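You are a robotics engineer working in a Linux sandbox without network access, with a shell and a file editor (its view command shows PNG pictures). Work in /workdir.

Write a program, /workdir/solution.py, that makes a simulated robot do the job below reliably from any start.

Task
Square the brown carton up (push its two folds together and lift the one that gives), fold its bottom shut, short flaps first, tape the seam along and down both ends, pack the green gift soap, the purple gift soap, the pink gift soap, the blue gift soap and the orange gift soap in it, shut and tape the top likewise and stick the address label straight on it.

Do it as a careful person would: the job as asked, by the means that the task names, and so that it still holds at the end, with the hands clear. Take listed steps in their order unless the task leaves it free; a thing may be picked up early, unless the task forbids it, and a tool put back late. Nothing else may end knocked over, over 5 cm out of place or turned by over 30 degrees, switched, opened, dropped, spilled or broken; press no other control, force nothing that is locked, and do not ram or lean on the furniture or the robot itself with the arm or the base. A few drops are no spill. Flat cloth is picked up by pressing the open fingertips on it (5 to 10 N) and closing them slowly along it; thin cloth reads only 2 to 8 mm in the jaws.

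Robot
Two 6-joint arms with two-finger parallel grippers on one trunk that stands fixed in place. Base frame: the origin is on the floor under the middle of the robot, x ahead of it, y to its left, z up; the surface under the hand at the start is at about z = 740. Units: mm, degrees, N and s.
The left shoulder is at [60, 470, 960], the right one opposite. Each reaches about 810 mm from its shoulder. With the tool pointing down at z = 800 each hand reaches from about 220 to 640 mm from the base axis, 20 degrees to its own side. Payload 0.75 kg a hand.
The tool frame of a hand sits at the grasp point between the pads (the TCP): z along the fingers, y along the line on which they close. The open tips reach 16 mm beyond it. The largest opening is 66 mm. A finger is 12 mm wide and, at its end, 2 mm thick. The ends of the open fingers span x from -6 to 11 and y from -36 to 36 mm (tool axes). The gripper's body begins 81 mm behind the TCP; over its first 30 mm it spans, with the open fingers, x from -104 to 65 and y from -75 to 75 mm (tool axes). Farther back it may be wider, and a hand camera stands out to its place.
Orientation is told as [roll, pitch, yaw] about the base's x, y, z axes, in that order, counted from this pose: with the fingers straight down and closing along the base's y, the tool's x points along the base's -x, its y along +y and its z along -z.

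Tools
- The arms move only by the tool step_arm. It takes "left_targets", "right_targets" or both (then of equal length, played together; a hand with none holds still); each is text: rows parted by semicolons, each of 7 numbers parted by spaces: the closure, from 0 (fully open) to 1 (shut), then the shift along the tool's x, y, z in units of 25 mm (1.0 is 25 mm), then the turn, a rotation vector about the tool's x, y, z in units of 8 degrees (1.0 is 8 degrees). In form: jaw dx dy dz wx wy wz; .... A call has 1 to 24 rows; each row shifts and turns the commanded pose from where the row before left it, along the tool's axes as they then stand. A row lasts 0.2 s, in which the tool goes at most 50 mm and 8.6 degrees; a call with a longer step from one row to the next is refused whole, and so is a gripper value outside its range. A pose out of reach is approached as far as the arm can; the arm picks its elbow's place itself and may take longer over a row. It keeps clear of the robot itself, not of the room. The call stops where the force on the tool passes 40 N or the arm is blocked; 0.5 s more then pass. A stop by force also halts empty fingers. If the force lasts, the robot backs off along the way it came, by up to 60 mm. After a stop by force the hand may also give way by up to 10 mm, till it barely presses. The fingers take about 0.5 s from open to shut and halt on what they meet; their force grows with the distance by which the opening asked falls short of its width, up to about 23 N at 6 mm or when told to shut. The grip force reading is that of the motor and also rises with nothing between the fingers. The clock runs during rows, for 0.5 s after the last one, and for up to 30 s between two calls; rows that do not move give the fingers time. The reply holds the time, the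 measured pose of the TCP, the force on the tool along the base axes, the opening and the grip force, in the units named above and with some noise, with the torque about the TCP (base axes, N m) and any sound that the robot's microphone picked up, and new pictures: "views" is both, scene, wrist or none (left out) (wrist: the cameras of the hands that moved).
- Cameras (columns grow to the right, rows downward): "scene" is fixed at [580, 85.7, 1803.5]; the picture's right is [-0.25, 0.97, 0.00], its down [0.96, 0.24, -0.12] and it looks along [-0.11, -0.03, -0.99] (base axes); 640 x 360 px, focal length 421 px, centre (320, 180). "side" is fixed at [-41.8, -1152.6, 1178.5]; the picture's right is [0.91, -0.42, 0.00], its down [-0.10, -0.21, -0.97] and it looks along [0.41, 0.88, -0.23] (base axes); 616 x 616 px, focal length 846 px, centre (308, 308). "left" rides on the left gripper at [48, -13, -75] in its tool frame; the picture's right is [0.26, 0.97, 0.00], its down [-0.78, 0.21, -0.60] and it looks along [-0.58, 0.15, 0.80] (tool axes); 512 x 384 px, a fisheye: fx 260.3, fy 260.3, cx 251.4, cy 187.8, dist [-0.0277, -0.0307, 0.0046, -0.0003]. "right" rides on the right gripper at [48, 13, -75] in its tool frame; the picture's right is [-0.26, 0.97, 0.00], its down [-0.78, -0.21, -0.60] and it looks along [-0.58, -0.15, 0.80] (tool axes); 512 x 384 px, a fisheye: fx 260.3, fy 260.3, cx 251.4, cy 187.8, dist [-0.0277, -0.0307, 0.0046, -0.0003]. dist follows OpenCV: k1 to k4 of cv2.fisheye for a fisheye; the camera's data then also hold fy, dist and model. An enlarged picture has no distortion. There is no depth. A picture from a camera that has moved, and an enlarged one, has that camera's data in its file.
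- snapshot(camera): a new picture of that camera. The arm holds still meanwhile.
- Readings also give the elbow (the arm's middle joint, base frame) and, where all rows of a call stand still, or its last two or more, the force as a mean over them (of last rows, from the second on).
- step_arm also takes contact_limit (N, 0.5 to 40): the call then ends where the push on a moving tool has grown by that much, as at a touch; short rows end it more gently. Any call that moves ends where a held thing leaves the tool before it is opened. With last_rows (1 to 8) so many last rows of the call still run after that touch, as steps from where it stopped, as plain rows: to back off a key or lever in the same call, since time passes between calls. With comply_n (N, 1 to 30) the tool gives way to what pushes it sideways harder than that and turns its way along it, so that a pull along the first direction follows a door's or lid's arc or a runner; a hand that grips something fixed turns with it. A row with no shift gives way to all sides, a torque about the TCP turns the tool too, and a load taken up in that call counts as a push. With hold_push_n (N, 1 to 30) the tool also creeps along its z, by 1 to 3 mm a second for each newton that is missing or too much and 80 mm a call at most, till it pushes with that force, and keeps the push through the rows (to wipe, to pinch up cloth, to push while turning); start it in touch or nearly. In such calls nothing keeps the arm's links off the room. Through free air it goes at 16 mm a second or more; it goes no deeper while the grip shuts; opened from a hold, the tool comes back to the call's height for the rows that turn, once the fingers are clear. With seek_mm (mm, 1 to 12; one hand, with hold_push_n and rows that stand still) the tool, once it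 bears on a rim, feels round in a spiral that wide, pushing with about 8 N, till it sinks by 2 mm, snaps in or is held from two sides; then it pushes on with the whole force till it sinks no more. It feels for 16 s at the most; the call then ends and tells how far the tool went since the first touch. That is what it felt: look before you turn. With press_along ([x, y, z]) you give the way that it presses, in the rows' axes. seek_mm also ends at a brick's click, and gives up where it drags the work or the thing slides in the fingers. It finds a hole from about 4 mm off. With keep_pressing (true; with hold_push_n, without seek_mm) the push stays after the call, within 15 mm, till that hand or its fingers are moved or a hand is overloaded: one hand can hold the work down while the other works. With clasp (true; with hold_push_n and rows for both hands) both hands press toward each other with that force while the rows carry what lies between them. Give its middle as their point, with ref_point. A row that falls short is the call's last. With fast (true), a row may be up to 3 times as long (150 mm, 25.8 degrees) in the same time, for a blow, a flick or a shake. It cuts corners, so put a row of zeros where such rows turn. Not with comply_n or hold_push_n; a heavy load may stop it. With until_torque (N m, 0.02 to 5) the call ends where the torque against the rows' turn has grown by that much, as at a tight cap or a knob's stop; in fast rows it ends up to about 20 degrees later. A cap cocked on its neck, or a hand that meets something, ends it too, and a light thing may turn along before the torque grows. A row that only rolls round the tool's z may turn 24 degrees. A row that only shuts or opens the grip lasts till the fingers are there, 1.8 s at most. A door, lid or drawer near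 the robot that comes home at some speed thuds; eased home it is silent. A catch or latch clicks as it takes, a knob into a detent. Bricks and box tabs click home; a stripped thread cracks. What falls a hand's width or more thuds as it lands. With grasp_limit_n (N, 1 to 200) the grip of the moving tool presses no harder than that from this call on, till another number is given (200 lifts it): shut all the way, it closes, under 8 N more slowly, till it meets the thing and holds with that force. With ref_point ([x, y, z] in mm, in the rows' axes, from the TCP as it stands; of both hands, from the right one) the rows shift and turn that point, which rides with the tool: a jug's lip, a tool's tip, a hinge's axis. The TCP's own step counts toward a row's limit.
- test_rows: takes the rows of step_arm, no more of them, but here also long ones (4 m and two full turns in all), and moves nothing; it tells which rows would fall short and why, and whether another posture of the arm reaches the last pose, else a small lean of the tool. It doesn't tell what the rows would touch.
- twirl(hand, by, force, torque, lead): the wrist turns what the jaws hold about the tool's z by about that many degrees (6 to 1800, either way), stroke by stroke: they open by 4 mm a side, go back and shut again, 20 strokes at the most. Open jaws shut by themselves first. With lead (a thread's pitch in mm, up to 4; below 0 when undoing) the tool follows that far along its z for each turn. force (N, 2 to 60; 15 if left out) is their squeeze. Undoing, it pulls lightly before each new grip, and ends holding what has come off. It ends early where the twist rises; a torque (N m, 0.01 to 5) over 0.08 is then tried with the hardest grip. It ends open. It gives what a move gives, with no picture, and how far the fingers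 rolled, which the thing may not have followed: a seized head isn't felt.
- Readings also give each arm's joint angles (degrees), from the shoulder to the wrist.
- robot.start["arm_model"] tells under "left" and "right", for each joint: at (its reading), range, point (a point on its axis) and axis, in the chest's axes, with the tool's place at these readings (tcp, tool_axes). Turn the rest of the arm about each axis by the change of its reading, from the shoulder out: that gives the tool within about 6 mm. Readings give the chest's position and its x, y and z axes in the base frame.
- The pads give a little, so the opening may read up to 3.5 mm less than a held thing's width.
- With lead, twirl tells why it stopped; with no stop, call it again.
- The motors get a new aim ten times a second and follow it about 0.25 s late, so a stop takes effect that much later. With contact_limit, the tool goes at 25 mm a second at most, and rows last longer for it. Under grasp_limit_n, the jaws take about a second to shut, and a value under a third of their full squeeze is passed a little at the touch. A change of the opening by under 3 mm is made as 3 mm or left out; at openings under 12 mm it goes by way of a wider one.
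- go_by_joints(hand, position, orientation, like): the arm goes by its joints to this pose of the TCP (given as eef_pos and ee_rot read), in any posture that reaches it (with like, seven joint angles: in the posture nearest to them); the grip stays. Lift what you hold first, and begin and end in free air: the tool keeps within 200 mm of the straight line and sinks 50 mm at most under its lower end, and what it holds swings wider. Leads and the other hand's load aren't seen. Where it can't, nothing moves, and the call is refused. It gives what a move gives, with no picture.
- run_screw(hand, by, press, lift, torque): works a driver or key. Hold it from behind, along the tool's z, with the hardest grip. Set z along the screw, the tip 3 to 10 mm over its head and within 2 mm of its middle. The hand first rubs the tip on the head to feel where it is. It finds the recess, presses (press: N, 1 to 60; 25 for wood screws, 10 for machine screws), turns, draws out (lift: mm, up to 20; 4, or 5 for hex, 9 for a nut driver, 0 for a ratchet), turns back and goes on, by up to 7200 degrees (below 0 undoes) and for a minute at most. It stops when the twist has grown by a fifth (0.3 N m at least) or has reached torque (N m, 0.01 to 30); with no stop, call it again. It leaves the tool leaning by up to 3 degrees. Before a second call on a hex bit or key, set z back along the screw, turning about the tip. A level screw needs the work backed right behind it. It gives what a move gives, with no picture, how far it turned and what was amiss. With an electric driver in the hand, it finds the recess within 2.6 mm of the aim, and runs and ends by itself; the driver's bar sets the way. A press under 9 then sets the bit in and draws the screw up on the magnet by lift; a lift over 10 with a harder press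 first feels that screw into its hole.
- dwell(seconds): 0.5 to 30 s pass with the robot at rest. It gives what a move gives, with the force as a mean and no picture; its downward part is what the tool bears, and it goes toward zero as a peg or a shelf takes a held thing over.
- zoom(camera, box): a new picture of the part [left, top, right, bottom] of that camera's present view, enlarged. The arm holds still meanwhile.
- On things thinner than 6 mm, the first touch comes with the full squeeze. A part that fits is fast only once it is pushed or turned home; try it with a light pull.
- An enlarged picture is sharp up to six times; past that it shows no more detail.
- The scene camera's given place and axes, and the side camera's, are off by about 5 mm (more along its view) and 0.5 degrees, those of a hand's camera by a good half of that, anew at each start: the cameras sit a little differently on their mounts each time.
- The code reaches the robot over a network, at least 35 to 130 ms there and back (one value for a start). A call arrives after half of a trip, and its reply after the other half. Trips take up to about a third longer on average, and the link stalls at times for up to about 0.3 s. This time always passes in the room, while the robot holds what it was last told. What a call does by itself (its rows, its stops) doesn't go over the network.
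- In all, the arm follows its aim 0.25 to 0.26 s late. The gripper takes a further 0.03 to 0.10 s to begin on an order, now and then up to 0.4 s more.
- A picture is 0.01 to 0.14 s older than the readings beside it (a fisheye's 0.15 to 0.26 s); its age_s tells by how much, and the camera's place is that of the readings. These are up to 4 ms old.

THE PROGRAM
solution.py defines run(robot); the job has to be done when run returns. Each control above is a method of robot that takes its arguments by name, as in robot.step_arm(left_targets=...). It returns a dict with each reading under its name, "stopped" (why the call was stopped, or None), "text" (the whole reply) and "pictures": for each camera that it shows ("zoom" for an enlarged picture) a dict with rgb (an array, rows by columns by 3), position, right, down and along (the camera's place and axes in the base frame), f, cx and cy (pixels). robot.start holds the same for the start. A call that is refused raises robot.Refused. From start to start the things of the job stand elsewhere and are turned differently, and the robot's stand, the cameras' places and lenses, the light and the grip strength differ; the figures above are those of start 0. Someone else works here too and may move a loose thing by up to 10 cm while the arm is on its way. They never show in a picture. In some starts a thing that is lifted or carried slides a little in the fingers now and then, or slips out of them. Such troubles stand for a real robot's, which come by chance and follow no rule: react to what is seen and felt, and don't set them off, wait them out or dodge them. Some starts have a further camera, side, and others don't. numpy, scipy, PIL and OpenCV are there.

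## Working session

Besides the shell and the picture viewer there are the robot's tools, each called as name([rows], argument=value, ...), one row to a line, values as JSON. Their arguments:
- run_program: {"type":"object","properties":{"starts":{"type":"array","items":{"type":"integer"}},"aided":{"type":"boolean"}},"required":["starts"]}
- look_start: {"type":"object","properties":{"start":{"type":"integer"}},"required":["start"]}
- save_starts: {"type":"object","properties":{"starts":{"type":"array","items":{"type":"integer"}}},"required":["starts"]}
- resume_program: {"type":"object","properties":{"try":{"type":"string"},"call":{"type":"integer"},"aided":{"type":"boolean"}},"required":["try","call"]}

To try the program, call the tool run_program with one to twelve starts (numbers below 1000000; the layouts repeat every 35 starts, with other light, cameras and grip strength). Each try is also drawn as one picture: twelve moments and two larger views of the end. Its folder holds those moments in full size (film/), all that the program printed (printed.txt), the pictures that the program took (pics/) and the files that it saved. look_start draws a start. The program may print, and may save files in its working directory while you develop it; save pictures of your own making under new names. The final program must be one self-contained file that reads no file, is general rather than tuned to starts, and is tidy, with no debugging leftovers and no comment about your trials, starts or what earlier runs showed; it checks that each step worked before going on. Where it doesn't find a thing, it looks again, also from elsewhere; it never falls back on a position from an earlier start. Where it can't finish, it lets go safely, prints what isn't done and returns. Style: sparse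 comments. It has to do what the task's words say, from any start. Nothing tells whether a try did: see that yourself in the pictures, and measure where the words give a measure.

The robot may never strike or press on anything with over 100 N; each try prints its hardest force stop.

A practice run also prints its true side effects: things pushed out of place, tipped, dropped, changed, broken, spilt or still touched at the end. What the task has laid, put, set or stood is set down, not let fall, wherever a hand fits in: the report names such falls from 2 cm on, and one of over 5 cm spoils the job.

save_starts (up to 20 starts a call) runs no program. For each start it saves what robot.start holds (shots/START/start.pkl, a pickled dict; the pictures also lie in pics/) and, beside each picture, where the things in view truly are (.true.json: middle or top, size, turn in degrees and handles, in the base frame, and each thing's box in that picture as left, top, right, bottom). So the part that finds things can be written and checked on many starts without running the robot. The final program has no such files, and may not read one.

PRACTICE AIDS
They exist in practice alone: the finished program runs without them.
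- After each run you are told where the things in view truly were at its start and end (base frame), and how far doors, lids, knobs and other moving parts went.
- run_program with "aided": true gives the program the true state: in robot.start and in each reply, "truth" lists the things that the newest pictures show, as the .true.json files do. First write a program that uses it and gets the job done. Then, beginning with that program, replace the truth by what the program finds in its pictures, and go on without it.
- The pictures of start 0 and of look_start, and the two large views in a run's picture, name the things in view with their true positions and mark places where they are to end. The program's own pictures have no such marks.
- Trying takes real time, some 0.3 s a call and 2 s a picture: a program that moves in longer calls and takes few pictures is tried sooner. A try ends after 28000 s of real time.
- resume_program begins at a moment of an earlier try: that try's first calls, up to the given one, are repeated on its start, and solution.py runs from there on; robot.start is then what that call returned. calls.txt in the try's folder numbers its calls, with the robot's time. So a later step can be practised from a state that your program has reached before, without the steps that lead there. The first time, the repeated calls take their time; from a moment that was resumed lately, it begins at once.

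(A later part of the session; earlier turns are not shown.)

```bash
cd /workdir && cat f/g_job.py
```

```text
# ----------------------------------------------------------------------------------------- the job

TRIES = 4


class Job:
    def __init__(self, robot):
        self.rig = Rig(robot)
        self.eye = Eye(self.rig)
        self.left, self.right = self.rig.arms
        self.carton = self.ledge = self.pinch = None
        self.inside_without = {}

    def steps(self):
        return [("find the things", self.survey), ("square the carton", self.square),
                ("stand it bottom up", self.stand_up), ("fold the bottom's short flaps", self.fold_short_flaps),
                ("fold the bottom's long flaps", self.fold_long_flaps), ("tape the bottom", self.tape),
                ("turn the carton over", self.turn_over), ("move it to the soaps", lambda: self.drag(self.packing_place, 90)),
                ("spread its flaps", self.break_in),
                *((f"pack the {colour} soap", lambda colour=colour: self.pack(colour)) for colour in WRAPPERS),
                ("move it back", lambda: self.drag(self.taping_place, self.taping_angle)), ("fold the top", self.fold_top),
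                ("tape the top", self.tape), ("stick the label on", self.stick_label)]

    def attempt(self, step):
        """After trouble: let go, see how the carton has been left, and try again."""
        for failures in range(TRIES):
            try:
                if failures and self.carton:
                    self.look(*self.possible_states(), corner=12, flaps=28)
                return step()
            except Trouble:
                for arm in self.rig.arms:
                    arm.let_go()
                if failures == TRIES - 1:
                    raise

    def possible_states(self):
        box = self.carton
        if box.stance == LYING:
            return [box, *(Carton(LYING, box.top, box.angle, corner) for corner in (2, 25, 50, 75, 95)),
                    Carton(ON_FLAPS, self.taping_place, self.taping_angle)]
        rolled = [Carton(stance, self.turning_place, 90) for stance in (ON_END, STANDING) if stance != box.stance]
        return [box, *rolled, *(box.folded(short, short, left, right) for short, left, right in (
            (0, 0, 0), (50, 0, -25), (90, 0, 0), (85, 50, -25), (85, 52, 52), (90, 90, 90)))]

    def look(self, *expected, **freedom):
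        """Find the carton in one of the expected states; `freedom` tells how far its folds may differ."""
        def fits(edges):
            for guess in expected:
                for start, shift, swing in ((guess, 20, 10), (guess.fitted(edges, 130, 35)[0], 8, 4)):
                    carton, score = start.fitted(edges, shift, swing, **freedom)
                    yield score * np.interp(norm(carton.top - guess.top), (15, 45), (1, .82)), carton

        def finder(picture):
            score, carton = max(fits(Edges(picture, expected[0].middle)), key=lambda fit: fit[0])
            return carton if score > .28 else None

        expected = expected or [self.carton]
        self.rig.carton = expected[0]
        self.rig.tuck()
        self.carton = self.rig.carton = self.eye.find("the carton", finder, expected[0].middle, 480)
        return self.carton

    def survey(self):
        for arm in self.rig.arms:
            drawn_in = arm.q + vec(0, -12, 12, 0, 0, 0)
            arm.jump(drawn_in, drawn_in)
        self.rig.tuck()
        self.eye.survey()
        self.label = self.find_label(vec(390, -420, LABEL_TOP), 200)
        self.soaps = self.find_soaps()
        self.right_bound = self.label.at(80, 198)[1]
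        self.left_bound = self.soap_corners()[:, 1].min()
        self.look(Carton(LYING, (420, (self.right_bound + self.left_bound) / 2 + 60), 0, 2))
        self.edge, self.rig.card = find_bounds(self.eye.overview(), self.carton)
        self.gun_home = self.find_gun()
        ahead, beside_gun = max(self.edge + 102, 385), self.right_bound + 215
        before_card = np.clip(self.rig.card.middle[0] - 220, max(self.edge + 102, 366), ahead)
        self.taping_place = vec(before_card, max(self.right_bound + 137, -105), TABLE)
        self.taping_angle = bearing(self.taping_place - self.right.shoulder)
        self.turning_place = vec(ahead, max(beside_gun, min(35, self.left_bound - 205)), TABLE)
        self.packing_place = vec(ahead, min(max(beside_gun, 35), self.left_bound - 98), TABLE)

    def soap_corners(self):
        return np.array([soap.at(a, b) for soap in self.soaps.values() for a in (-39, 39) for b in (-25, 25)])

    def find_label(self, near, span, angle=0):
        return self.eye.find("the label", lambda picture: find_label(picture, near, span, angle), near, 2 * span + 120)

    def find_gun(self):
        near = self.label.at(50, 120, -40)
        return self.eye.find("the tape gun", lambda picture: find_gun(picture, near), near, 380)

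    def find_soaps(self):
        """All the soaps, by the colours of their wrappers."""
        def finder(picture):
            soaps = find_soaps(picture, near, 310)
            return len(soaps) == len(WRAPPERS) and (soaps, picture)

        near = vec(490, 350, SOAP_TOP)
        soaps, picture = self.eye.find("one of the soaps", finder, near, 620)
        likenesses = np.array([likeness(picture, soap) for soap in soaps])
        if likenesses.max(axis=1).min() < .1:
            picture = self.eye.from_hand(np.mean([soap.middle for soap in soaps], axis=0))
            likenesses += [likeness(picture, soap) for soap in soaps]
        _, order = linear_sum_assignment(-likenesses.T)
        return {colour: soaps[index] for colour, index in zip(WRAPPERS, order)}

    # ------------------------------------------------------------------------------------ squaring

    def square(self):
        if self.carton.corner > 72:
            return
        for _ in range(3):
            flat, goal = self.carton, self.squaring_place()
            if flat.corner > 20 or max(norm(flat.at(u, 0, 0) - goal.at(u, 0, 0)) for u in (-260, 110)) < 7:
                break
            self.slide(flat, goal)
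            self.look(goal)
        self.pin()
        flat = self.look()
        self.lift_fold(flat)
        if self.look(Carton(LYING, flat.top, flat.angle, 88), flat, corner=20).corner < 72:
            raise Trouble("the carton is not square")

    def squaring_place(self):
        """As clear as may be of the card, the robot's deck, the tape board and the soaps."""
        def crowding(flat):
            along, across = ((soaps - flat.top) @ axis for axis in (flat.u, flat.n))
            beyond = card.ahead(flat.corners).max()
            gaps = (-.3 * (beyond + 3), -2 * (beyond - 4),
                    flat.at(-22, -121, 0)[0] - max(330, self.edge + 16),
                    flat.at(-271, -91, 0)[1] - self.right_bound - 24,
                    along[np.abs(across) < 150].min(initial=160) / 2 - 80)
            return -np.minimum(gaps, 0).sum()

        card, soaps = self.rig.card, self.soap_corners()
        return min((Carton(LYING, (x, self.right_bound + y), angle, 2) for angle in (0, card.angle / 2, card.angle)
                    for x in np.arange(max(470, self.edge + 140), 415, -2) for y in (300, 295, 305, 310)), key=crowding)

    def slide(self, flat, goal):
        """Move the flat carton with a fingertip of each hand pressed on it."""
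        def pose(arm, part):
            along = 85 if arm is self.left else -225
            at = flat.at(along, across, 12) * (1 - part) + goal.at(along, across, 12) * part
            return To(at, aim(bearing(at - arm.shoulder), 77), 1)

        across, parts = np.clip(390 - flat.top[0], -35, 35), np.linspace(0, 1, 6)
        for arm in self.rig.arms:
            arm.approach(pose(arm, 0).by(UP * 12), pose(arm, 1), back=UP * 100)
        self.rig.move({arm: [pose(arm, 0).pushing(-6 * UP)] for arm in self.rig.arms}, speed=20)
        self.rig.move({arm: [pose(arm, part) for part in parts[1:]] for arm in self.rig.arms}, speed=40)
        for _ in range(2):
            self.rig.move({arm: [To(arm.goal.at + level(pose(arm, 1).at - arm.at, 0)), To()] for arm in self.rig.arms})
        self.rig.move({arm: [To(arm.at + UP * 8, push=ZERO), To(arm.at + UP * 110)] for arm in self.rig.arms}, speed=70)

    def pin(self):
        """Hold the lowest wall down by the narrow ledge of its flap that the flap above leaves bare."""
        flat, arm, ledge = self.carton, self.left, self.ledge
        force = 2 * flat.n - 13 * UP
        azimuth = flat.angle + np.interp(flat.at(-22, -121, 0)[0], (308, 330), (24, 0))

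        def pose(across, z, push=ZERO):
            """As flat as the deck allows, or the rising flaps would meet the hand."""
            return arm.first_allowed(To(level(flat.at(-22, across, 0), z), aim(azimuth, dip, 90), 1, push)
                                     for dip in (41, 42.5, 44, 45, 46, 47, 48, 50, 54))

        arm.travel(*(To(flat.at(-22, across, up), aim(azimuth, 46, 90), 1) for across, up in ((-115, 150), (-125, 0))))
        if ledge is None:
            arm.go(pose(-100, TABLE + 23))
            ledge = arm.feel(22) - 8
            arm.shift(UP * 12, speed=40)
        arm.go(pose(-126, ledge + 18), speed=60)
        arm.go(pose(-125, ledge + 3), speed=20)
        pressing = pose(-116, ledge, force).pushing(ZERO)
        arm.move(pose(-120, ledge + 3), pressing.by(UP * 3), pressing.by(3 * flat.n - 1.5 * UP), speed=15, spin=10)
        arm.press(force)
        if not -2.4 < arm.at[2] - ledge < 3:
            raise Trouble("the finger missed the ledge")
        arm.busy, self.ledge = True, ledge

    def lift_fold(self, flat):
        """Hook a finger under the far fold and take it over, well past upright, as it springs back."""
        arm, other = self.right, self.left
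        arm.tip = vec(0, -33, 16)

        def pose(along, up, dip=60):
            return To(flat.at(along, -91, up), frame(aim(flat.angle + 88, dip)[:, 2], UP), 0)

        def over(angle):
            radius, dip = np.interp(angle, (85, 120), (146, 130)), np.interp(angle, (90, 135), (60, 46))
            return pose(-110 - radius * cos(angle), 2 + radius * sin(angle), dip)

        arm.approach(pose(-271, 18), over(90), over(140), back=UP * 120)
        for along in (-271, -279, -264):
            arm.go(pose(along, 18), speed=30)
            height = arm.feel(26) - TABLE + 1.5
            if height < 9:
                break
            arm.move(pose(along, 22), speed=30)
        else:
            raise Trouble("there is no bare table beside the carton")
        arm.go(pose(along, height + 4), pose(along, height), speed=15)
        arm.move(pose(-255, height), To(push=3 * flat.u), speed=15)
        pinning, pinned, angles = other.force[2], other.at[2], np.linspace(12, 138, 10)
        for angle in angles:
            arm.move(over(angle - 7), over(angle), speed=40)
            if other.force[2] < pinning - 10 or abs(other.at[2] - pinned) > 2.6:
                arm.move(*(over(back).pushing(ZERO) for back in angles[angles <= angle][::-1]))
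                raise Trouble("the carton is caught or has slipped from under the finger")
        self.rig.wait(12)
        arm.move(*(over(angle).pushing(ZERO) for angle in np.arange(128, 75, -10)), speed=70)
        arm.shift(UP * 70 - flat.u * 20)
        other.shift(UP * 25 - flat.n * 4, UP * 80 - flat.n * 30)
        arm.empty()
        other.busy = False

    def stand_up(self):
        """Take the lying carton by its upper flap and stand it at the taping place, bottom up."""
        tube, arm = self.carton, self.left
        if tube.stance != LYING:
            return
        goal = Carton(ON_FLAPS, self.taping_place, self.taping_angle)
        arm.tip = ZERO
        grip = To(level(tube.middle, TABLE + 152) + tube.u * 55 - tube.n * 98, aim(tube.angle - 22, 0, 90), 0)
        carried = [tube.tumbled(tube.middle + (goal.top - tube.middle) * t ** 2,
                                rot_z((goal.angle - tube.angle) * t ** 2) @ turn(tube.u, 90 * t), 24)(grip).shut()
                   for t in np.linspace(0, 1, 13)]
        back = -grip.rot[:, 2]
        arm.approach(grip.by(back * 50 + UP * 26), grip, *carried, back=UP * 60)
        arm.go(grip.by(back * 28 + UP * 22), grip.by(back * 12 + UP * 4), grip, speed=50)
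        arm.grip(1, rows=5)
        if not 1 < arm.gap < 8:
            raise Trouble("the flap is not in the jaws")
        arm.load = .09
        arm.go(*carried)
        arm.move(carried[-1].by(-UP * 24), speed=20)
        arm.empty()
        arm.grip(.4)
        arm.shift(UP * 75)
        self.look(goal, corner=12, flaps=6)

    # ------------------------------------------------------------------------- folding the bottom

    def fold_short_flaps(self):
        """Both at once, so that the light carton stays put, and far past level, as they spring back."""
        box = self.carton
        across = max(20, (norm((box.top - self.right.shoulder)[:2]) - 500) / 3)

        def pose(arm, angle, off=3):
            inward, length = arm.side * box.u, np.interp(angle, (40, 100, 150), (52, 44, 40))
            at = box.at(-arm.side * 111, across, -6) + flap_point(inward, angle, length, off)
            if arm is self.right:
                slant = tan(15) * box.n + tan(np.interp(angle, (0, 80, 150), (3, 8, 0))) * inward
            else:
                slant = tan(10) * box.n + tan(np.interp(angle, (0, 90, 150), (25, 20, 2))) * inward
            return To(at, frame(slant - UP, box.u), 1)

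        angles = np.linspace(0, 150, 11)
        for arm in self.rig.arms:
            arm.approach(pose(arm, 0, 30), pose(arm, 60), pose(arm, 150), back=UP * 55 - box.u * arm.side * 20)
        self.rig.follow({arm: [pose(arm, angle) for angle in angles] for arm in self.rig.arms})
        self.rig.wait(6)
        self.rig.move({arm: [pose(arm, angle).pushing(ZERO) for angle in (140, 120, 100, 80, 60)]
                       + [pose(arm, 60).by(UP * 80 - box.u * arm.side * 15)] for arm in self.rig.arms})
        if self.look(box.folded(90, 90, 0, 0), corner=6, flaps=(40, 40, 8, 8)).flaps[:2].min() < 50:
            raise Trouble("a short flap stands up")

    def on_long_flap(self, arm, angle, along=20, off=3):
        box, length = self.carton, np.interp(angle, (30, 85), (58, 48))
        at = box.at(along, -arm.side * SHORT, -2) + flap_point(arm.side * box.n, angle, length, off)
        return To(at, aim(box.angle + (30 if arm is self.right else 225), 38), 1)

    def fold_long_flaps(self):
        box, pose = self.carton, self.on_long_flap
        for arm in self.rig.arms:
            arm.approach(pose(arm, 0, off=25), pose(arm, 85), back=UP * 70 - arm.side * (box.n + box.u) * 20)
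        self.rig.follow({arm: [pose(arm, angle) for angle in np.linspace(-5, 85, 9)[1:]] for arm in self.rig.arms})
        self.leave_long_flaps()

    def leave_long_flaps(self):
        """After a while, so that they take a set."""
        box, pose = self.carton, self.on_long_flap
        self.rig.wait(5)
        self.rig.move({arm: [pose(arm, angle).pushing(ZERO) for angle in (80, 60, 40)]
                       + [pose(arm, 40).by(UP * 55 - arm.side * (box.n + box.u) * 25)] for arm in self.rig.arms})
        outcomes = [box.folded(85, 85, *long) for long in ((52, 52), (52, -12), (-12, 52))]
        if self.look(*outcomes, flaps=(0, 0, 25, 25)).flaps[2:].min() < 35:
            raise Trouble("a long flap stands up")

    def brace(self):
        """Where the left hand holds the shut carton, beside the seam."""
        return To(self.carton.at(10, 58, 0), aim(self.carton.angle + 215, 48), 1)

    # -------------------------------------------------------------------------------------- taping

    def tape(self):
        """What one strip has left bare gets another strip over it."""
        ends = set()
        for _ in range(3):
            lying = self.find_gun()
            self.hold_shut()
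            gun = self.take_gun(lying)
            try:
                self.run_tape(gun, ends)
            finally:
                self.put_gun(gun)
            box = self.look(self.carton.folded(90, 90, 90, 90))
            if len(ends) == 2 and taped_part(self.eye.close_up(box.top, 300), box) > .93:
                return
        raise Trouble("the tape does not cover the seam and its ends")

    def hold_shut(self):
        box, arm = self.carton, self.left

        def pose(up):
            return To(box.at(92, 0, up), aim(box.angle - 90, 48), 0)

        arm.approach(pose(70), pose(0), back=UP * 20)
        self.rig.follow({arm: [pose(up) for up in (45, 30, 15, 5)]}, tries=2)
        arm.hold_down(pose(0), 18)
        arm.busy = True
        if arm.at[2] > box.top[2] + 14:
            raise Trouble("the flaps do not go down")

    def take_gun(self, gun):
        """A light grip lets the gun's head sink until its handle bears on the hand; then the grip tightens."""
        arm = self.right
        arm.tip = ZERO
        off_feeder = np.clip(112 - (gun.at(44, 0) - self.label.at(44, 0))[1], 6, 16)
        grip = To(gun.at(44, 0, -7), turn(heading(gun.angle), -off_feeder) @ aim(gun.angle, 72, 180), .4)
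        arm.approach(grip.by(UP * 70), grip, back=UP * 70)
        seen = refined(self.eye.glance(arm), gun, HANDLE, 12, 3)
        if not seen:
            raise Trouble("the gun's handle is not under the hand")
        grip, gun = gun.carrying(grip, seen), seen
        arm.go(grip.by(UP * 43), speed=50)
        arm.lower(grip)
        self.rig.trim(arm)
        arm.grip(1, rows=8, grasp_limit_n=12)
        if not 15 < arm.gap < 34:
            raise Trouble("the gun's handle is not in the jaws")
        arm.load = .4
        arm.move(*(To(gun.at(226 - 182 * cos(angle), 0, 182 * sin(angle) - 7)) for angle in (12, 24, 36)), speed=60)
        arm.shift(UP * 15, speed=60)
        arm.grip(1, rows=5, grasp_limit_n=200)
        arm.shift(UP * 80)
        if not 15 < arm.gap < 27:
            raise Trouble("the gun slipped")
        arm.busy = True
        return Gun(arm, self.eye, self.carton)

    def run_tape(self, gun, ends):
        """Up one end, along the seam and down the other end; `ends` gathers those that have taken the tape."""
        box, other, brace = self.carton, self.left, self.brace()
        gun.bring()
        laid, cuts = gun.stroke(FIRST_END, -46, -2, 0 if FIRST_END in ends else 2), gun.cuts
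        gun.over_first_edge()
        if not gun.stroke(SEAM, -97, 30, 4):
            raise Trouble("the tape does not stick to the flaps")
        if laid and gun.cuts == cuts:
            ends.add(FIRST_END)
        other.move(To(push=ZERO), To(box.at(105, 20, 45)), To(jaw=1))
        other.glide([other.posture(brace.by(box.u * 40 + box.n * 12 + UP * 45), brace)])
        other.go(brace.by(UP * 20))
        other.hold_down(brace, 19)
        cuts, laid = gun.cuts, gun.stroke(SEAM, 30, 102, 2)
        gun.over_last_edge()
        whole = laid and gun.cuts == cuts
        if gun.stroke(LAST_END, -12, -60, 0 if LAST_END in ends else 2) and whole:
            ends.add(LAST_END)
        gun.cut()

    def put_gun(self, gun):
        arm, other, home = self.right, self.left, self.gun_home

        def pose(angle):
            return To(home.at(220 - 180 * cos(angle), 12, 182 * sin(angle) - 8), aim(home.angle, 72, 180))

        if arm.gap < 15:
            raise Trouble("the gun slipped")
        other.shift(UP * 40, UP * 60)
        other.busy = False
        self.rig.tuck(other)
        gun.leave()
        arm.tip = ZERO
        gun.carry(pose(0).by(UP * 220), pose(0))
        arm.go(pose(31).by(UP * 25))
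        arm.move(pose(31), pose(27), speed=30)
        arm.grip(1, grasp_limit_n=9)
        arm.load = .2
        arm.move(*map(pose, (21, 14, 7, 0)), speed=30)
        arm.load = 0
        arm.grip(.45, rows=4, grasp_limit_n=200)
        arm.shift(UP * 30 - arm.rot[:, 2] * 60, UP * 80)
        arm.empty()
        arm.busy = False
```

```bash
cd /workdir && cat f/f_gun.py f/e_see.py
```

```text
# ------------------------------------------------------------------------------------ the tape gun

GUN_IN_HAND = frame(vec(cos(41.5), 0, -sin(41.5)), vec(0, -1, 0))
GUN_GRIP, ROLLER = vec(44, 0, -11), vec(231, -34, 0)        # from the middle of the handle
GUN_FACES = np.array(prism([(-60, -10.5), (69, -10.5), (69, 10.5), (-60, 10.5)], -15, 15)
                     + prism([(128 + 53 * cos(angle), 27 + 53 * sin(angle)) for angle in range(0, 360, 30)], -24, 24)
                     + [[(72, -14, -29), (240, -34, -29), (163, 43, -29), (72, 43, -29)]])
GUN_CARRY = vec(10, 0, 90, 0, 60, -60)
FIRST_END, SEAM, LAST_END = -1, 0, 1
TOUCHING, CLEAR = 12, 28


class Gun:
    """The tape gun in a hand, whose working point is the roller.

    Its long lever makes it nod in the jaws and pries them open; the camera and their gap tell how far.
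    The roller has to lie flat, so the gun is brought into reach mostly by turning it in the plane that it
    rolls on. It is kept off the upright, where the hand is too stiff.
    """

    # For each face: the place that is hardest to reach; tilt, lean and swing at ease and when stretched; pushes.
    FACES = {FIRST_END: (-10, (-51, 0, -1), (-47, 16, -4), (5, 7, 8)),
             SEAM: (-97, (-22, 1, -1), (-16, 6, -10), (5, 7, 8)),
             LAST_END: (-12, (61, 0, 2), (54, 14, 5), (6.5, 8, 9))}

    def __init__(self, arm, eye, box):
        self.arm, self.eye, self.box, self.sounds = arm, eye, box, arm.rig.sounds
        self.snug, self.angles, self.aside = arm.gap, {}, {FIRST_END: 0, SEAM: 3, LAST_END: 3}
        self.believe(np.zeros(5))
        for face in self.FACES:
            self.choose_angles(face)

    def believe(self, state):
        """The state is the turn about the tool's y and z, how far the handle has slid out, and a level shift."""
        self.state, self.axes = state, rot_z(state[1]) @ rot_y(state[0]) @ GUN_IN_HAND
        self.arm.tip = self.axes @ (ROLLER - GUN_GRIP - UP * state[2]) + state[3:] @ self.arm.rot[:2]

    def pried(self):
        return 8.3 * np.sqrt(max(self.arm.gap - self.snug - .15, 0))

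    def see(self, face):
        """Find the gun in the hand; tell whether it was seen well enough."""
        def shape(states):
            axes = rot @ Rotation.from_euler("yz", states[:, :2], True).as_matrix() @ GUN_IN_HAND
            grip = tcp - axes[..., 2] * states[:, 2:3] + states[:, 3:] @ np.eye(2, 3)
            return np.einsum("sij,qkj->sqki", axes, GUN_FACES - GUN_GRIP) + grip[:, None, None]

        tcp, rot, _ = self.arm.forward(self.arm.q)
        nod, pry, slide = self.state[:3]
        pry, doubt = (pry, 2) if face else (self.pried() / 3, self.pried() / 3 + 2)
        edges = Edges(self.eye.close_up(tcp + rot @ self.arm.tip / 4, 360), tcp)
        fits = [edges.fit(shape, vec(nod, pry, slide + more, 0, 0), vec(15, doubt, .7 * more, 4, 4), vec(2, 2, 1, 1, 1))
                for more in (0, 16)]
        state, score = fits[int(fits[1][1] > 1.3 * fits[0][1])]
        if not 15 < self.arm.gap < 30:
            raise Trouble("the gun slipped")
        if score > .22:
            self.believe(state)
        return score > .22

    def pose(self, at, tilt, lean, swing):
        u = self.box.u
        down, back = -UP * cos(tilt) - u * sin(tilt), -u * cos(tilt) + UP * sin(tilt)
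        rot = rot_z(swing) @ turn(u, -lean) @ np.column_stack([down, back, np.cross(down, back)])
        return To(at, rot @ self.axes.T, 1, ZERO)

    def on(self, face, along, off=None, push=0):
        """The roller's axle `off` from a face, or as far from it as it is now."""
        box, aside = self.box, self.aside[face]
        at, out = (box.at(face * (LONG + 2), aside, along), face * box.u) if face else (box.at(along, aside, 0), UP)
        if off is None:
            off = (self.arm.at - at) @ out
            if abs(off - TOUCHING) > 22:
                raise Trouble("the roller has missed the carton")
        return self.pose(at + out * off, *self.angles[face]).pushing(-push * out)

    def choose_angles(self, face):
        along, easy, stretched, _ = self.FACES[face]
        for angles in np.linspace(easy, stretched, 17):
            self.angles[face] = angles + vec(0, 0, abs(face) * np.clip(self.box.corner - 90, -2, 2))
            if norm(self.arm.wrist(self.on(face, along, TOUCHING))) < REACH:
                break

    def roll(self, *way):
        for waypoint in way:
            self.arm.move(waypoint, speed=25, spin=15)
            if norm(self.arm.lag) > 28:
                raise Trouble("the roller is caught")

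    def gauge(self, face):
        if face:
            self.believe(np.r_[self.state[0], face * self.pried(), self.state[2:]])

    def lift(self, face, along):
        self.arm.move(self.on(face, along, CLEAR)._replace(rot=None))
        self.gauge(face)
        self.arm.go(self.on(face, along, CLEAR))

    def land(self, face, along, most):
        """Once down, the roller does not slide sideways, so it is lifted to be set right."""
        arm = self.arm
        for _ in range(3):
            self.see(face)
            if arm.row.push.any():
                miss = (arm.at - self.box.top) @ self.box.n
                if abs(miss) < 7:
                    return
                self.aside[face] = np.clip(self.aside[face] - miss / 2, -9, 9)
                self.lift(face, along)
                self.see(face)
            self.choose_angles(face)
            self.lift(face, along)
            self.roll(self.on(face, along, TOUCHING))
            push = 0
            for _ in range(5):
                push = max(push, min(push + most / 3, max(most - 3, 3.5) if face and self.pried() > 7 else most))
                arm.move(self.on(face, along, push=push), To(), speed=25, spin=15)
                self.gauge(face)

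    def stroke(self, face, first, last, rips):
        """Roll along a face, harder each time, until the tape has been heard to unroll that often in one piece."""
        for count, push in enumerate(self.FACES[face][-1]):
            if count:
                self.lift(face, last)
                self.arm.move(self.on(face, first, CLEAR), speed=60)
            start = len(self.sounds)
            self.land(face, first, push)
            self.roll(*(self.on(face, along, push=norm(self.arm.row.push)) for along in ((first + last) / 2, last)))
            pieces = " ".join(self.sounds[start:]).split("snap")
            if pieces[0 if face == LAST_END else -1].count("rip") >= rips:
                return True
        return False

    @property
    def cuts(self):
        return self.sounds.count("snap")

    def carry(self, *way):
        """To the first of these poses, with the gun hanging free and the wrist bent down."""
        choices = self.arm.postures(way)
        if not choices:
            raise Trouble(f"the gun cannot reach {way[0].at.round()} and on")
        self.arm.glide([GUN_CARRY, choices[0][1]])

    def bring(self):
        self.carry(self.on(SEAM, -160, 60), self.on(FIRST_END, -40, CLEAR), self.on(LAST_END, -55, CLEAR))
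        self.arm.move(self.pose(self.box.at(-150, 0, 0), *self.angles[FIRST_END] + vec(12, 0, 0)),
                      self.on(FIRST_END, -46, CLEAR))
        if not self.see(FIRST_END) or self.state[2] > 10:
            raise Trouble("the gun does not sit well in the jaws")

    def over_first_edge(self):
        self.arm.move(self.on(FIRST_END, 0, CLEAR - 6), self.on(FIRST_END, CLEAR + 6, CLEAR - 8),
                      self.on(SEAM, -97, CLEAR + 4), speed=60)

    def over_last_edge(self):
        self.arm.move(self.on(SEAM, 102, CLEAR + 4))
        self.see(SEAM)
        self.choose_angles(LAST_END)
        self.arm.move(self.pose(self.box.at(118, 0, CLEAR), 25, 4, 0), self.on(LAST_END, 12, CLEAR),
                      self.on(LAST_END, -12, CLEAR), speed=60)

    def cut(self):
        """Tip the blade into the tape, and take the gun off the wall."""
        arm, pressing, cuts = self.arm, self.arm.goal, self.cuts
        for tilt in (44, 39, 34):
            if self.cuts == cuts:
                self.roll(self.pose(pressing.at, tilt, *self.angles[LAST_END][1:]).pushing(pressing.push))
        arm.shift(self.box.u * 30, speed=30)

    def leave(self):
        """Up by the shoulder alone, as the friction of a stretched elbow would pass for a collision."""
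        arm, above = self.arm, self.box.at(0, 0, 90)
        arm.glide([arm.row.wanted - vec(0, max(above[2] - arm.at[2], 0) / 10, 0, 0, 0, 0)], speed=70)
        arm.move(self.pose(above, 0, 5, 0), speed=70, spin=25)


# ------------------------------------------------------------------------------ things on the table

LABEL_TOP, HANDLE_HEIGHT, HUB_TOP, SOAP_TOP = 824, 778, 807, 779
WRAPPERS = {"green": 85, "purple": 295, "pink": 345, "blue": 220, "orange": 22}


def mean_over(image, step, angle, along, across):
    """At each cell of a grid, the image's mean over a turned rectangle that is given from that cell."""
    half = int(norm([np.abs(along).max(), np.abs(across).max()]) / step) + 1
    corners = np.array([rot_z(angle) @ vec(a, b, 0) for a in along for b in across])[:, 1::-1]
    kernel = polygon(corners / step + half, (2 * half + 1,) * 2)
    return cv2.filter2D(image, -1, kernel / kernel.sum())


def lighter_than_around(image, step, angle, parts, length, width):
    around = [mean_over(image, step, angle, along, across) for s in (-1, 1) for along, across in (
        (s * vec(length / 2 + 3, length / 2 + 10), vec(-.4, .4) * width),
        (vec(-.45, .45) * length, s * vec(width / 2 + 3, width / 2 + 10)))]
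    inside = [mean_over(image, step, angle, vec(*part), vec(-.4, .4) * width) for part in parts]
    return np.min(inside, axis=0) - np.mean(around, axis=0) - np.std(around, axis=0)


SOAP = block(77, 49, SOAP_TOP - 28, SOAP_TOP - 1)
HANDLE = block(129, 21, HANDLE_HEIGHT - 15, HANDLE_HEIGHT + 15)


def refined(picture, thing, shape, shift=8, swing=10, least=.25):
    guess = vec(*thing.middle[:2], thing.angle)
    state, score = Edges(picture, thing.middle).fit(shape, guess, vec(shift, shift, swing), vec(1, 1, .7))
    return Thing(level(state, thing.middle[2]), state[2]) if score > least else None


def find_label(picture, near, span, angle=0):
    """The white label, with its length within 20 degrees of `angle`."""
    points, angles = grid(near, 0, span, span, 3), angle + np.arange(-20, 21, 5)
    white = np.log(picture.colours(points)[..., 2] + 30)
    contrast = np.array([lighter_than_around(white, 3, a, ((-50, 0), (0, 50)), 114, 76) for a in angles])
    which, *cell = np.unravel_index(contrast.argmax(), contrast.shape)
    if contrast.max() > .15:
        return refined(picture, Thing(points[tuple(cell)], angles[which]), block(114, 76, near[2], near[2]))


def find_gun(picture, near):
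    """The lying tape gun: the middle of its red handle, and the way from there along it to the roller."""
    points = grid(level(near, HANDLE_HEIGHT), 0, 280, 200, 2)
    red, green, blue = picture.colours(points).transpose(2, 0, 1)
    mask = ((green < .6 * red) & (green - blue < .22 * (red - blue)) & (red > 35)).astype(np.uint8)
    mask = cv2.morphologyEx(cv2.morphologyEx(mask, cv2.MORPH_CLOSE, np.ones((2, 2))), cv2.MORPH_OPEN, np.ones((3, 3)))
    handles, hubs = [], []
    for contour in cv2.findContours(mask, cv2.RETR_EXTERNAL, cv2.CHAIN_APPROX_SIMPLE)[0]:
        (column, row), sides, _ = cv2.minAreaRect(contour)
        middle, (width, length) = points[0, 0] + 2 * vec(row, column, 0), 2 * np.sort(sides)
        if 105 < length < 165 and 14 < width < 52:
            handles.append(middle)
        elif 58 < width and length < 88:
            hubs.append(picture.point(picture.pixel(middle), HUB_TOP))
    for handle, hub in product(handles, hubs):
        if 108 < norm((hub - handle)[:2]) < 145:
            gun = Thing(handle, bearing(hub - handle) - atan(29, 122))
            return refined(picture, gun, HANDLE, 6, 2)


def find_soaps(picture, near, span):
    """Soaps, by their two bare ends, which are lighter than what lies round them."""
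    points, angles = grid(level(near, SOAP_TOP), 0, span, span, 3), np.arange(0, 180, 7.5)
    light = np.log(picture.colours(points)[..., 1] + 20)
    contrast = np.array([lighter_than_around(light, 3, a, ((-36, -26), (26, 36)), 78, 50) for a in angles])
    soaps = []
    while contrast.max() > .15:
        which, *cell = np.unravel_index(contrast.argmax(), contrast.shape)
        soap = Thing(points[tuple(cell)], angles[which])
        contrast[:, norm(points - soap.middle, axis=2) < 50] = 0
        soaps.append(refined(picture, soap, SOAP, least=.42))
    return [soap for soap in soaps if soap]


def likeness(picture, soap):
    """How much of each wrapper's hue the soap's band shows; glare makes all of them small."""
    rgb = picture.colours(grid(soap.middle, soap.angle, 19, 20, 2))
    hue, saturation, _ = cv2.cvtColor(rgb, cv2.COLOR_RGB2HSV).reshape(-1, 3).T
    return np.array([np.mean(saturation * np.exp(-(wrap(hue - other) / 30) ** 2)) for other in WRAPPERS.values()])


def taped_part(picture, carton):
    """How much of the seam is covered by the tape, which is more orange or shinier than the card beside it."""
    tones = np.log(picture.colours(grid(carton.top, carton.angle + 90, 100, 60, 2)) + 10)
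    contrast = np.median(tones[:, 21:40], axis=1) - np.median(tones[:, np.r_[:13, -13:0]], axis=1)
    return np.mean(norm(contrast, axis=1) > .11)


def find_bounds(picture, carton):
    """How far ahead the table begins, and the foot of the card that stands behind the carton."""
    middle = level(vec(470, carton.at(-75, 0, 0)[1]), TABLE)
    points = grid(middle, 0, 300, 420, 2)
    red, _, blue = cv2.blur(picture.colours(points), (7, 3)).transpose(2, 0, 1)
    x, on_carton = points[:, 0, 0], norm(points - carton.top, axis=2) < 80
    warm = red - blue > .72 * np.median((red - blue)[on_carton])
    grey = 1 - blue / (red + 1) < .72 * np.median((1 - blue / (red + 1))[on_carton])
    grey &= (x > carton.top[0] + 60)[:, None]
    grey[-1] = True
    foot, beside = x[grey.argmax(axis=0)][130:-130], points[0, 130:-130, 1] - middle[1]
    lines = np.array(list(product(x, np.arange(-15, 16))))
    near = np.maximum(4 - np.abs(lines[:, :1] - tan(lines[:, 1:]) * beside - foot), 0)
    ahead, angle = lines[(near * (foot < x[-1])).sum(axis=1).argmax()]
    return np.median(x[warm.argmax(axis=0)]), Thing(vec(ahead, middle[1], TABLE), angle)
```

```bash
cd /workdir && cat f/c_pic.py f/d_fit.py
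```

```text
# ---------------------------------------------------------------------------------------- pictures

class Picture:
    def __init__(self, data, error=np.zeros(6)):
        self.rgb = np.asarray(data["rgb"])
        self.place = vec(*data["position"]) + error[:3]
        self.axes = np.array([data[name] for name in ("right", "down", "along")], float) @ turn(error[3:]).T
        self.focal, self.centre = data["f"], vec(data["cx"], data["cy"])

    def pixel(self, points):
        local = (points - self.place) @ self.axes.T
        return self.centre + self.focal * local[..., :2] / np.maximum(local[..., 2:], 1)

    def scale(self, point):
        """Pixels to the millimetre."""
        return self.focal / ((point - self.place) @ self.axes[2])

    def point(self, pixels, z):
        rays = (pixels - self.centre) / self.focal @ self.axes[:2] + self.axes[2]
        return self.place + rays * (z - self.place[2]) / rays[..., 2:]

    def colours(self, points):
        return cv2.remap(self.rgb, np.float32(self.pixel(points)), None, cv2.INTER_LINEAR,
                         borderMode=cv2.BORDER_REPLICATE).astype(np.float32)


def grid(centre, angle, half_length, half_width, step):
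    """Level points round `centre`: rows follow each other along `angle`, columns to the left of it."""
    along, across = (np.arange(-half, half + step / 2, step)[:, None] for half in (half_length, half_width))
    return centre + (along * heading(angle))[:, None] + across * heading(angle + 90)


def polygon(corners, shape):
    mask = np.zeros(shape, np.uint8)
    cv2.fillConvexPoly(mask, cv2.convexHull(np.round(corners * 16).astype(np.int32)), 255, cv2.LINE_AA, 4)
    return mask.astype(np.float32) / 255


class Eye:
    """The scene camera. It is tied to the arms by the fingertips that it has seen."""

    SPREAD = np.r_[[6] * 3, [.5] * 3, [1.3, .4, .4, 3, 1.7, 3] * 2]
    SHOWN = ((67, 51, 69, -72, 81, 73), (76, 47, 87, -99, 52, 85), (61, 42, 98, 26, -32, 27),
             (41, 58, 64, -102, -71, 18), (29, 35, 101, -81, -53, 47))

    def __init__(self, rig):
        self.rig, self.error = rig, np.zeros(6)
        self.whole = rig.robot.start["pictures"]["scene"]
        self.sights = []

    def overview(self):
        return Picture(self.rig.call("snapshot", camera="scene")["pictures"]["scene"], self.error)

    def zoom(self, point, span):
        whole = Picture(self.whole, self.error)
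        size = vec(*whole.rgb.shape[1::-1])
        half = size / 2 * min(span * whole.scale(point) / size[1], 1)
        middle = np.clip(whole.pixel(point), half, size - half)
        box = [int(value) for value in (*middle - half, *middle + half)]
        return self.rig.call("zoom", camera="scene", box=box)["pictures"]["zoom"]

    def close_up(self, point, span):
        return Picture(self.zoom(point, span), self.error)

    def glance(self, arm):
        """A picture of what lies before a hand's fingers."""
        data = self.rig.call("zoom", camera=arm.name, box=[56, 0, 456, 300])["pictures"]["zoom"]
        (tcp, rot, _), (read_tcp, read_rot, _) = arm.forward(arm.q), arm.forward(arm.q - arm.zero)
        place, twist = vec(*data["position"]), rot @ read_rot.T
        return Picture(data, np.r_[tcp + twist @ (place - read_tcp) - place, turn_between(np.eye(3), twist)])

    def from_hand(self, point):
        arm = min(self.rig.arms, key=lambda arm: norm(point - arm.shoulder) + 1000 * arm.busy)
        rot = aim(bearing(point - arm.shoulder), 86)
        arm.empty()
        arm.travel(To(point + rot @ vec(130, 0, -160), rot, 0))
        arm.grip(0, rows=1)
        picture = self.glance(arm)
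        self.rig.tuck(arm)
        return picture

    def find(self, name, finder, point, span):
        """What `finder` makes of a picture of a place; failing that, of a wider one, then of one from a hand."""
        for view in (lambda: self.close_up(point, span), lambda: self.close_up(point, 1.5 * span),
                     lambda: self.from_hand(point)):
            found = finder(view())
            if found:
                return found
        raise Trouble(f"{name} was not found")

    def survey(self):
        def tied(arm):
            return sum(sight[0] is arm for sight in self.sights) >= 3

        for arm in self.rig.arms:
            for q in () if tied(arm) else self.SHOWN:
                self.show(arm, q)
            self.rig.tuck(arm)
            if not tied(arm):
                raise Trouble(f"the scene camera did not see the {arm.name} fingers")

    def show(self, arm, q):
        arm.row = arm.row._replace(jaw=0)
        arm.glide(arm.route(vec(*q)))
        arm.grip(0, rows=1)
        data = self.zoom(arm.at, 190)
        pixels = find_fingertips(Picture(data, self.error), *arm.forward(arm.q)[:2])
        if pixels is not None:
            self.sights.append((arm, arm.q, data, pixels))
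            self.refit()

    def refit(self):
        def misfit(errors):
            self.error, self.rig.left.zero, self.rig.right.zero = np.split(errors * self.SPREAD, 3)
            misses = []
            for arm, q, data, pixels in self.sights:
                tcp, rot, _ = arm.forward(q)
                picture = Picture(data, self.error)
                first, second = (picture.pixel(tcp + OPEN_TIPS @ rot.T) - pixels) / picture.scale(tcp)
                misses += [*(first + second) / 2, *(first - second)]
            return np.r_[errors, 2.5 * np.arcsinh(np.array(misses) / 2.5)]

        misfit(least_squares(misfit, np.zeros(18)).x)


OPEN_TIPS = np.array([(2.7, -34, 13.3), (2.7, 34, 13.3)])


def find_fingertips(picture, tcp, rot):
    """The pixels of the open fingers' two tips, dark against wood or card."""
    scale = picture.scale(tcp)
    half, span, play = (int(mm * scale) for mm in (30, 45, 4))
    warmth = picture.rgb @ np.float32([1, 0, -.8])
    places, matches = picture.pixel(tcp + OPEN_TIPS @ rot.T), []
    for side, tip, place in zip((-1, 1), OPEN_TIPS, places):
        def finger(length, grow):
            sections = ((grow, 5, -1, 1), (-length, 5 + .35 * length, .07 * length - 1, .48 * length + 1))
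            corners = [(a * (x + grow), side * y, z) for z, x, inside, outside in sections
                       for a in (-1, 1) for y in (inside - grow, outside + grow)]
            return polygon(picture.pixel(tcp + (tip + corners) @ rot.T) - place + half, (2 * half + 1,) * 2)

        inner, outer = finger(16, 0), finger(16, 3) * (1 - finger(40, 0))
        patch = cv2.getRectSubPix(warmth, (2 * (half + span) + 1,) * 2, tuple(place))
        low, high = np.percentile(patch, [3, 80])
        behind = np.clip((patch - low) / (high - low) * 4 - 1.5, 0, 1).astype(np.float32)
        matches.append(cv2.matchTemplate(behind, outer / outer.sum() - inner / inner.sum(), cv2.TM_CCORR))
    both = sum(cv2.dilate(match, np.ones((2 * play + 1,) * 2)) for match in matches)
    near = polygon(cv2.minMaxLoc(both)[3] + (play + 1) * vec((-1, -1), (-1, 1), (1, -1), (1, 1)), both.shape)
    peaks = [cv2.minMaxLoc(match * near) for match in matches]
    if min(peak[1] for peak in peaks) > .55:
        return places + np.array([peak[3] for peak in peaks]) - span


# --------------------------------------------------------------------------- shapes seen in pictures

class Edges:
    """How strongly, and which way, edges run in a picture; shapes made of quadrangles are fitted to it."""

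    def __init__(self, picture, near):
        self.picture, self.scale = picture, picture.scale(near)
        tones = np.log(cv2.GaussianBlur(picture.rgb.astype(np.float32), (0, 0), max(.7 * self.scale, .7)) + 12)
        tones += 1.5 * (tones - tones.mean(axis=2, keepdims=True))
        down, right = np.gradient(tones, axis=(0, 1))
        strength = (right ** 2 + down ** 2).sum(axis=2)
        field = np.dstack([(down ** 2 - right ** 2).sum(axis=2), -2 * (right * down).sum(axis=2)])
        self.field = field / (strength + 8 * np.median(strength))[..., None]

    def visible(self, quads):
        """Sample places on the edges that nothing hides: the corners between which they lie, and where."""
        corners = quads.reshape(-1, 3)
        ends = np.roll(np.arange(len(corners)).reshape(-1, 4), -1, axis=1).ravel()
        counts = (norm(corners[ends] - corners, axis=1) / 8).astype(int) + 1
        first = np.repeat(np.arange(len(corners)), counts)
        part = np.concatenate([(np.arange(count) + .5) / count for count in counts])[:, None]
        points = corners[first] + (corners[ends[first]] - corners[first]) * part
        rays = self.picture.place - points
        rays /= norm(rays, axis=1, keepdims=True)
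        seen = ~np.tril(norm(points[:, None] - points, axis=2) < 3.5, -1).any(axis=1)
        for origin, one, _, other in quads:
            sides = np.broadcast_to(np.column_stack([one - origin, other - origin]), (len(points), 3, 2))
            hit = np.linalg.solve(np.dstack([sides, 1e-6 - rays]), (points - origin)[..., None])[..., 0]
            seen &= (np.abs(hit[:, :2] - .5).max(axis=1) > .495) | (hit[:, 2] < 2.5)
        return first[seen], ends[first][seen], part[seen]

    def scores(self, quads, samples, field):
        first, second, part = samples
        pixels = self.picture.pixel(quads.reshape(len(quads), -1, 3)).astype(np.float32)
        x, y = (pixels[:, second] - pixels[:, first]).transpose(2, 0, 1)
        found = cv2.remap(field, pixels[:, first] + np.dstack([x, y]) * part.astype(np.float32), None, cv2.INTER_LINEAR)
        return ((x * x - y * y) * found[..., 0] + 2 * x * y * found[..., 1]) / (x * x + y * y + 4)

    def fit(self, shape, guess, span, lever):
        """The state within `span` of `guess` in which `shape` fits best, and how well (up to 1).

        `lever` tells how many millimetres the edges move for each unit of the state.
        """
        random = np.random.default_rng(0)
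        count = int(np.clip(np.prod(np.maximum(span * lever / 2.5, 1)[:4]), 300, 40000))
        states, best = guess + span * random.uniform(-1, 1, (count, len(guess))), guess
        for blur in (5, 4, 3, 3, 2, 2, 1.5, 1.5, 1, 1, 1, 1):
            samples = self.visible(shape(best[None])[0])
            field = cv2.GaussianBlur(self.field, (0, 0), blur * self.scale)
            scores = np.concatenate([self.scores(shape(some), samples, field).mean(axis=1)
                                     for some in np.array_split(states, len(states) // 300)])
            order = np.argsort(-scores * (1 - .1 * (((states - guess) / (span + 1e-6)) ** 2).mean(axis=1)))
            elite, best = states[order[:10 + int(10 * blur)]], states[order[:4]].mean(axis=0)
            best = best if blur < 2 else elite[0]
            steps = random.normal(size=(500, len(guess))) * random.uniform(0, blur, (500, 1)) / lever
            states = np.vstack([elite, np.clip(np.resize(elite, steps.shape) + steps, guess - span, guess + span)])
        return best, scores[order[0]]


def placed(points, states):
    """Points of a shape in the base frame, for states that begin with x, y and a turn."""
    x, y, angle = states[:, :3, None, None].transpose(1, 0, 2, 3)
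    along, across, z = np.moveaxis(points, -1, 0)
    return np.stack([x + along * cos(angle) - across * sin(angle), y + along * sin(angle) + across * cos(angle),
                     z + 0 * x], axis=-1)


def prism(outline, bottom, top):
    return [[(*a, bottom), (*b, bottom), (*b, top), (*a, top)] for a, b in zip(outline, np.roll(outline, -1, axis=0))]


def block(length, width, bottom, top):
    """The shape of a block's top and sides; with no height, of a sheet."""
    ring = np.array([(-1, -1), (1, -1), (1, 1), (-1, 1)]) * vec(length, width) / 2
    quads = [[(*corner, top) for corner in ring]] + (prism(ring, bottom, top) if top > bottom else [])
    return lambda states: placed(np.array(quads), states)


def drooping_label(z):
    """The shape of the label when one end is held at this height."""
    corners = np.array([[(-57, -38, z), (53, -38, z - 26), (53, 38, z - 30), (-57, 38, z - 3)]])
    return lambda states: placed(corners, states)


LYING, ON_FLAPS, ON_END, STANDING = "lying", "on its flaps", "on its end", "standing"
LONG, SHORT, DEEP, FLAP, TAPE = 111.5, 76.5, 48, 75, 48


class Carton:
    """Where the carton is and how it is folded. On the table, `u` runs along it and `n` across it.

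    Its state is x, y, the bearing of n, the angle between its walls, and how far the upper flaps at
    +u, -u, +n and -n are folded in. A lying carton is placed by the middle of its lowest wall.
    """

    LEVER = vec(1, 1, 2, 1.8, 1, 1, 1, 1)

    def __init__(self, stance, place, angle, corner=90, flaps=(0, 0, 0, 0)):
        self.stance, self.angle, self.corner, self.flaps = stance, angle, corner, vec(*flaps)
        self.state = vec(place[0], place[1], angle, corner, *flaps)
        self.taped = all(self.flaps == 90)
        self.n, self.u = heading(angle), heading(angle + 90)
        self.height = {LYING: 0, ON_FLAPS: 2 * DEEP + FLAP - 2, ON_END: 2 * LONG, STANDING: 2 * DEEP - 1}[stance]
        self.top = level(place, TABLE + self.height)
        self.corners = self.panels(self.state[None]).reshape(-1, 3)
        self.middle = self.corners.reshape(4, 12, 3)[:, :4].mean(axis=(0, 1))

    def at(self, along, across, up):
        return self.top + self.u * along + self.n * across + UP * up

    def moved(self, place, angle):
        return Carton(self.stance, place, angle, self.corner, self.flaps)

    def folded(self, *flaps):
        return Carton(self.stance, self.top, self.angle, self.corner, flaps)

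    def panels(self, states):
        count, quads = len(states), []
        lower = np.full(count, 0 if self.stance in (LYING, ON_FLAPS) else 90)
        for upper, (out, depth, half, hinge) in zip(states[:, 4:].T, (
                (vec(1, 0, 0), LONG, SHORT, DEEP - 5), (vec(-1, 0, 0), LONG, SHORT, DEEP - 5),
                (vec(0, 1, 0), SHORT, LONG, DEEP - 1), (vec(0, -1, 0), SHORT, LONG, DEEP - 1))):
            side, foot = np.cross(UP, out), np.tile(out * (depth - 1), (count, 1))
            quads.append([foot + side * a * (half - 1) + UP * b * hinge for a, b in ((-1, -1), (1, -1), (1, 1), (-1, 1))])
            for way, angle in ((UP, upper[:, None]), (-UP, lower[:, None])):
                bare = FLAP - TAPE / 2 * (self.taped and half == LONG and way is UP)
                root, flap = foot + way * hinge, bare * (way * cos(angle) - out * sin(angle))
                quads.append([root + side * a * (half - 4) + b * flap for a, b in ((-1, 0), (1, 0), (1, 1), (-1, 1))])
        u, n, h = np.array(quads).transpose(3, 2, 0, 1)
        corner = states[:, 3, None, None]
        if self.stance == LYING:
            n = n + SHORT - 1
            points = h, u - n * cos(corner), TABLE + 3 + n * sin(corner) + np.minimum(n, 4) * cos(corner)
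        elif self.stance == ON_END:
            points = n, -h, TABLE + LONG + u
        else:
            points = n * sin(corner), u - n * cos(corner), self.top[2] - DEEP + 1 + h
        return placed(np.stack(points, axis=-1), states)

    def tumbled(self, place, rot, gap):
        """A function that takes a pose along as the carton is turned by `rot` and held `gap` above `place`."""
        middle = level(place, TABLE + gap - ((self.corners - self.middle) @ rot.T)[:, 2].min())
        return lambda pose: pose._replace(at=middle + rot @ (pose.at - self.middle), rot=rot @ pose.rot)

    def roof(self, points, clearance=35):
        """How high a hand must stay over these places."""
        local, corners = ((p - self.top) @ np.array([self.u, self.n]).T for p in (points, self.corners))
        outside = np.maximum(corners.min(axis=0) - local, local - corners.max(axis=0)).max(axis=1)
        return np.where(outside < clearance, self.corners[:, 2].max() + .63 * clearance, 0)

    def fitted(self, edges, shift, swing, corner=0, flaps=0):
        span = np.r_[shift, shift, swing, corner, np.ones(4) * flaps * (not self.taped)]
        state, score = edges.fit(self.panels, self.state, span, self.LEVER)
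        return Carton(self.stance, state, state[2], state[3], state[4:].round()), score
```

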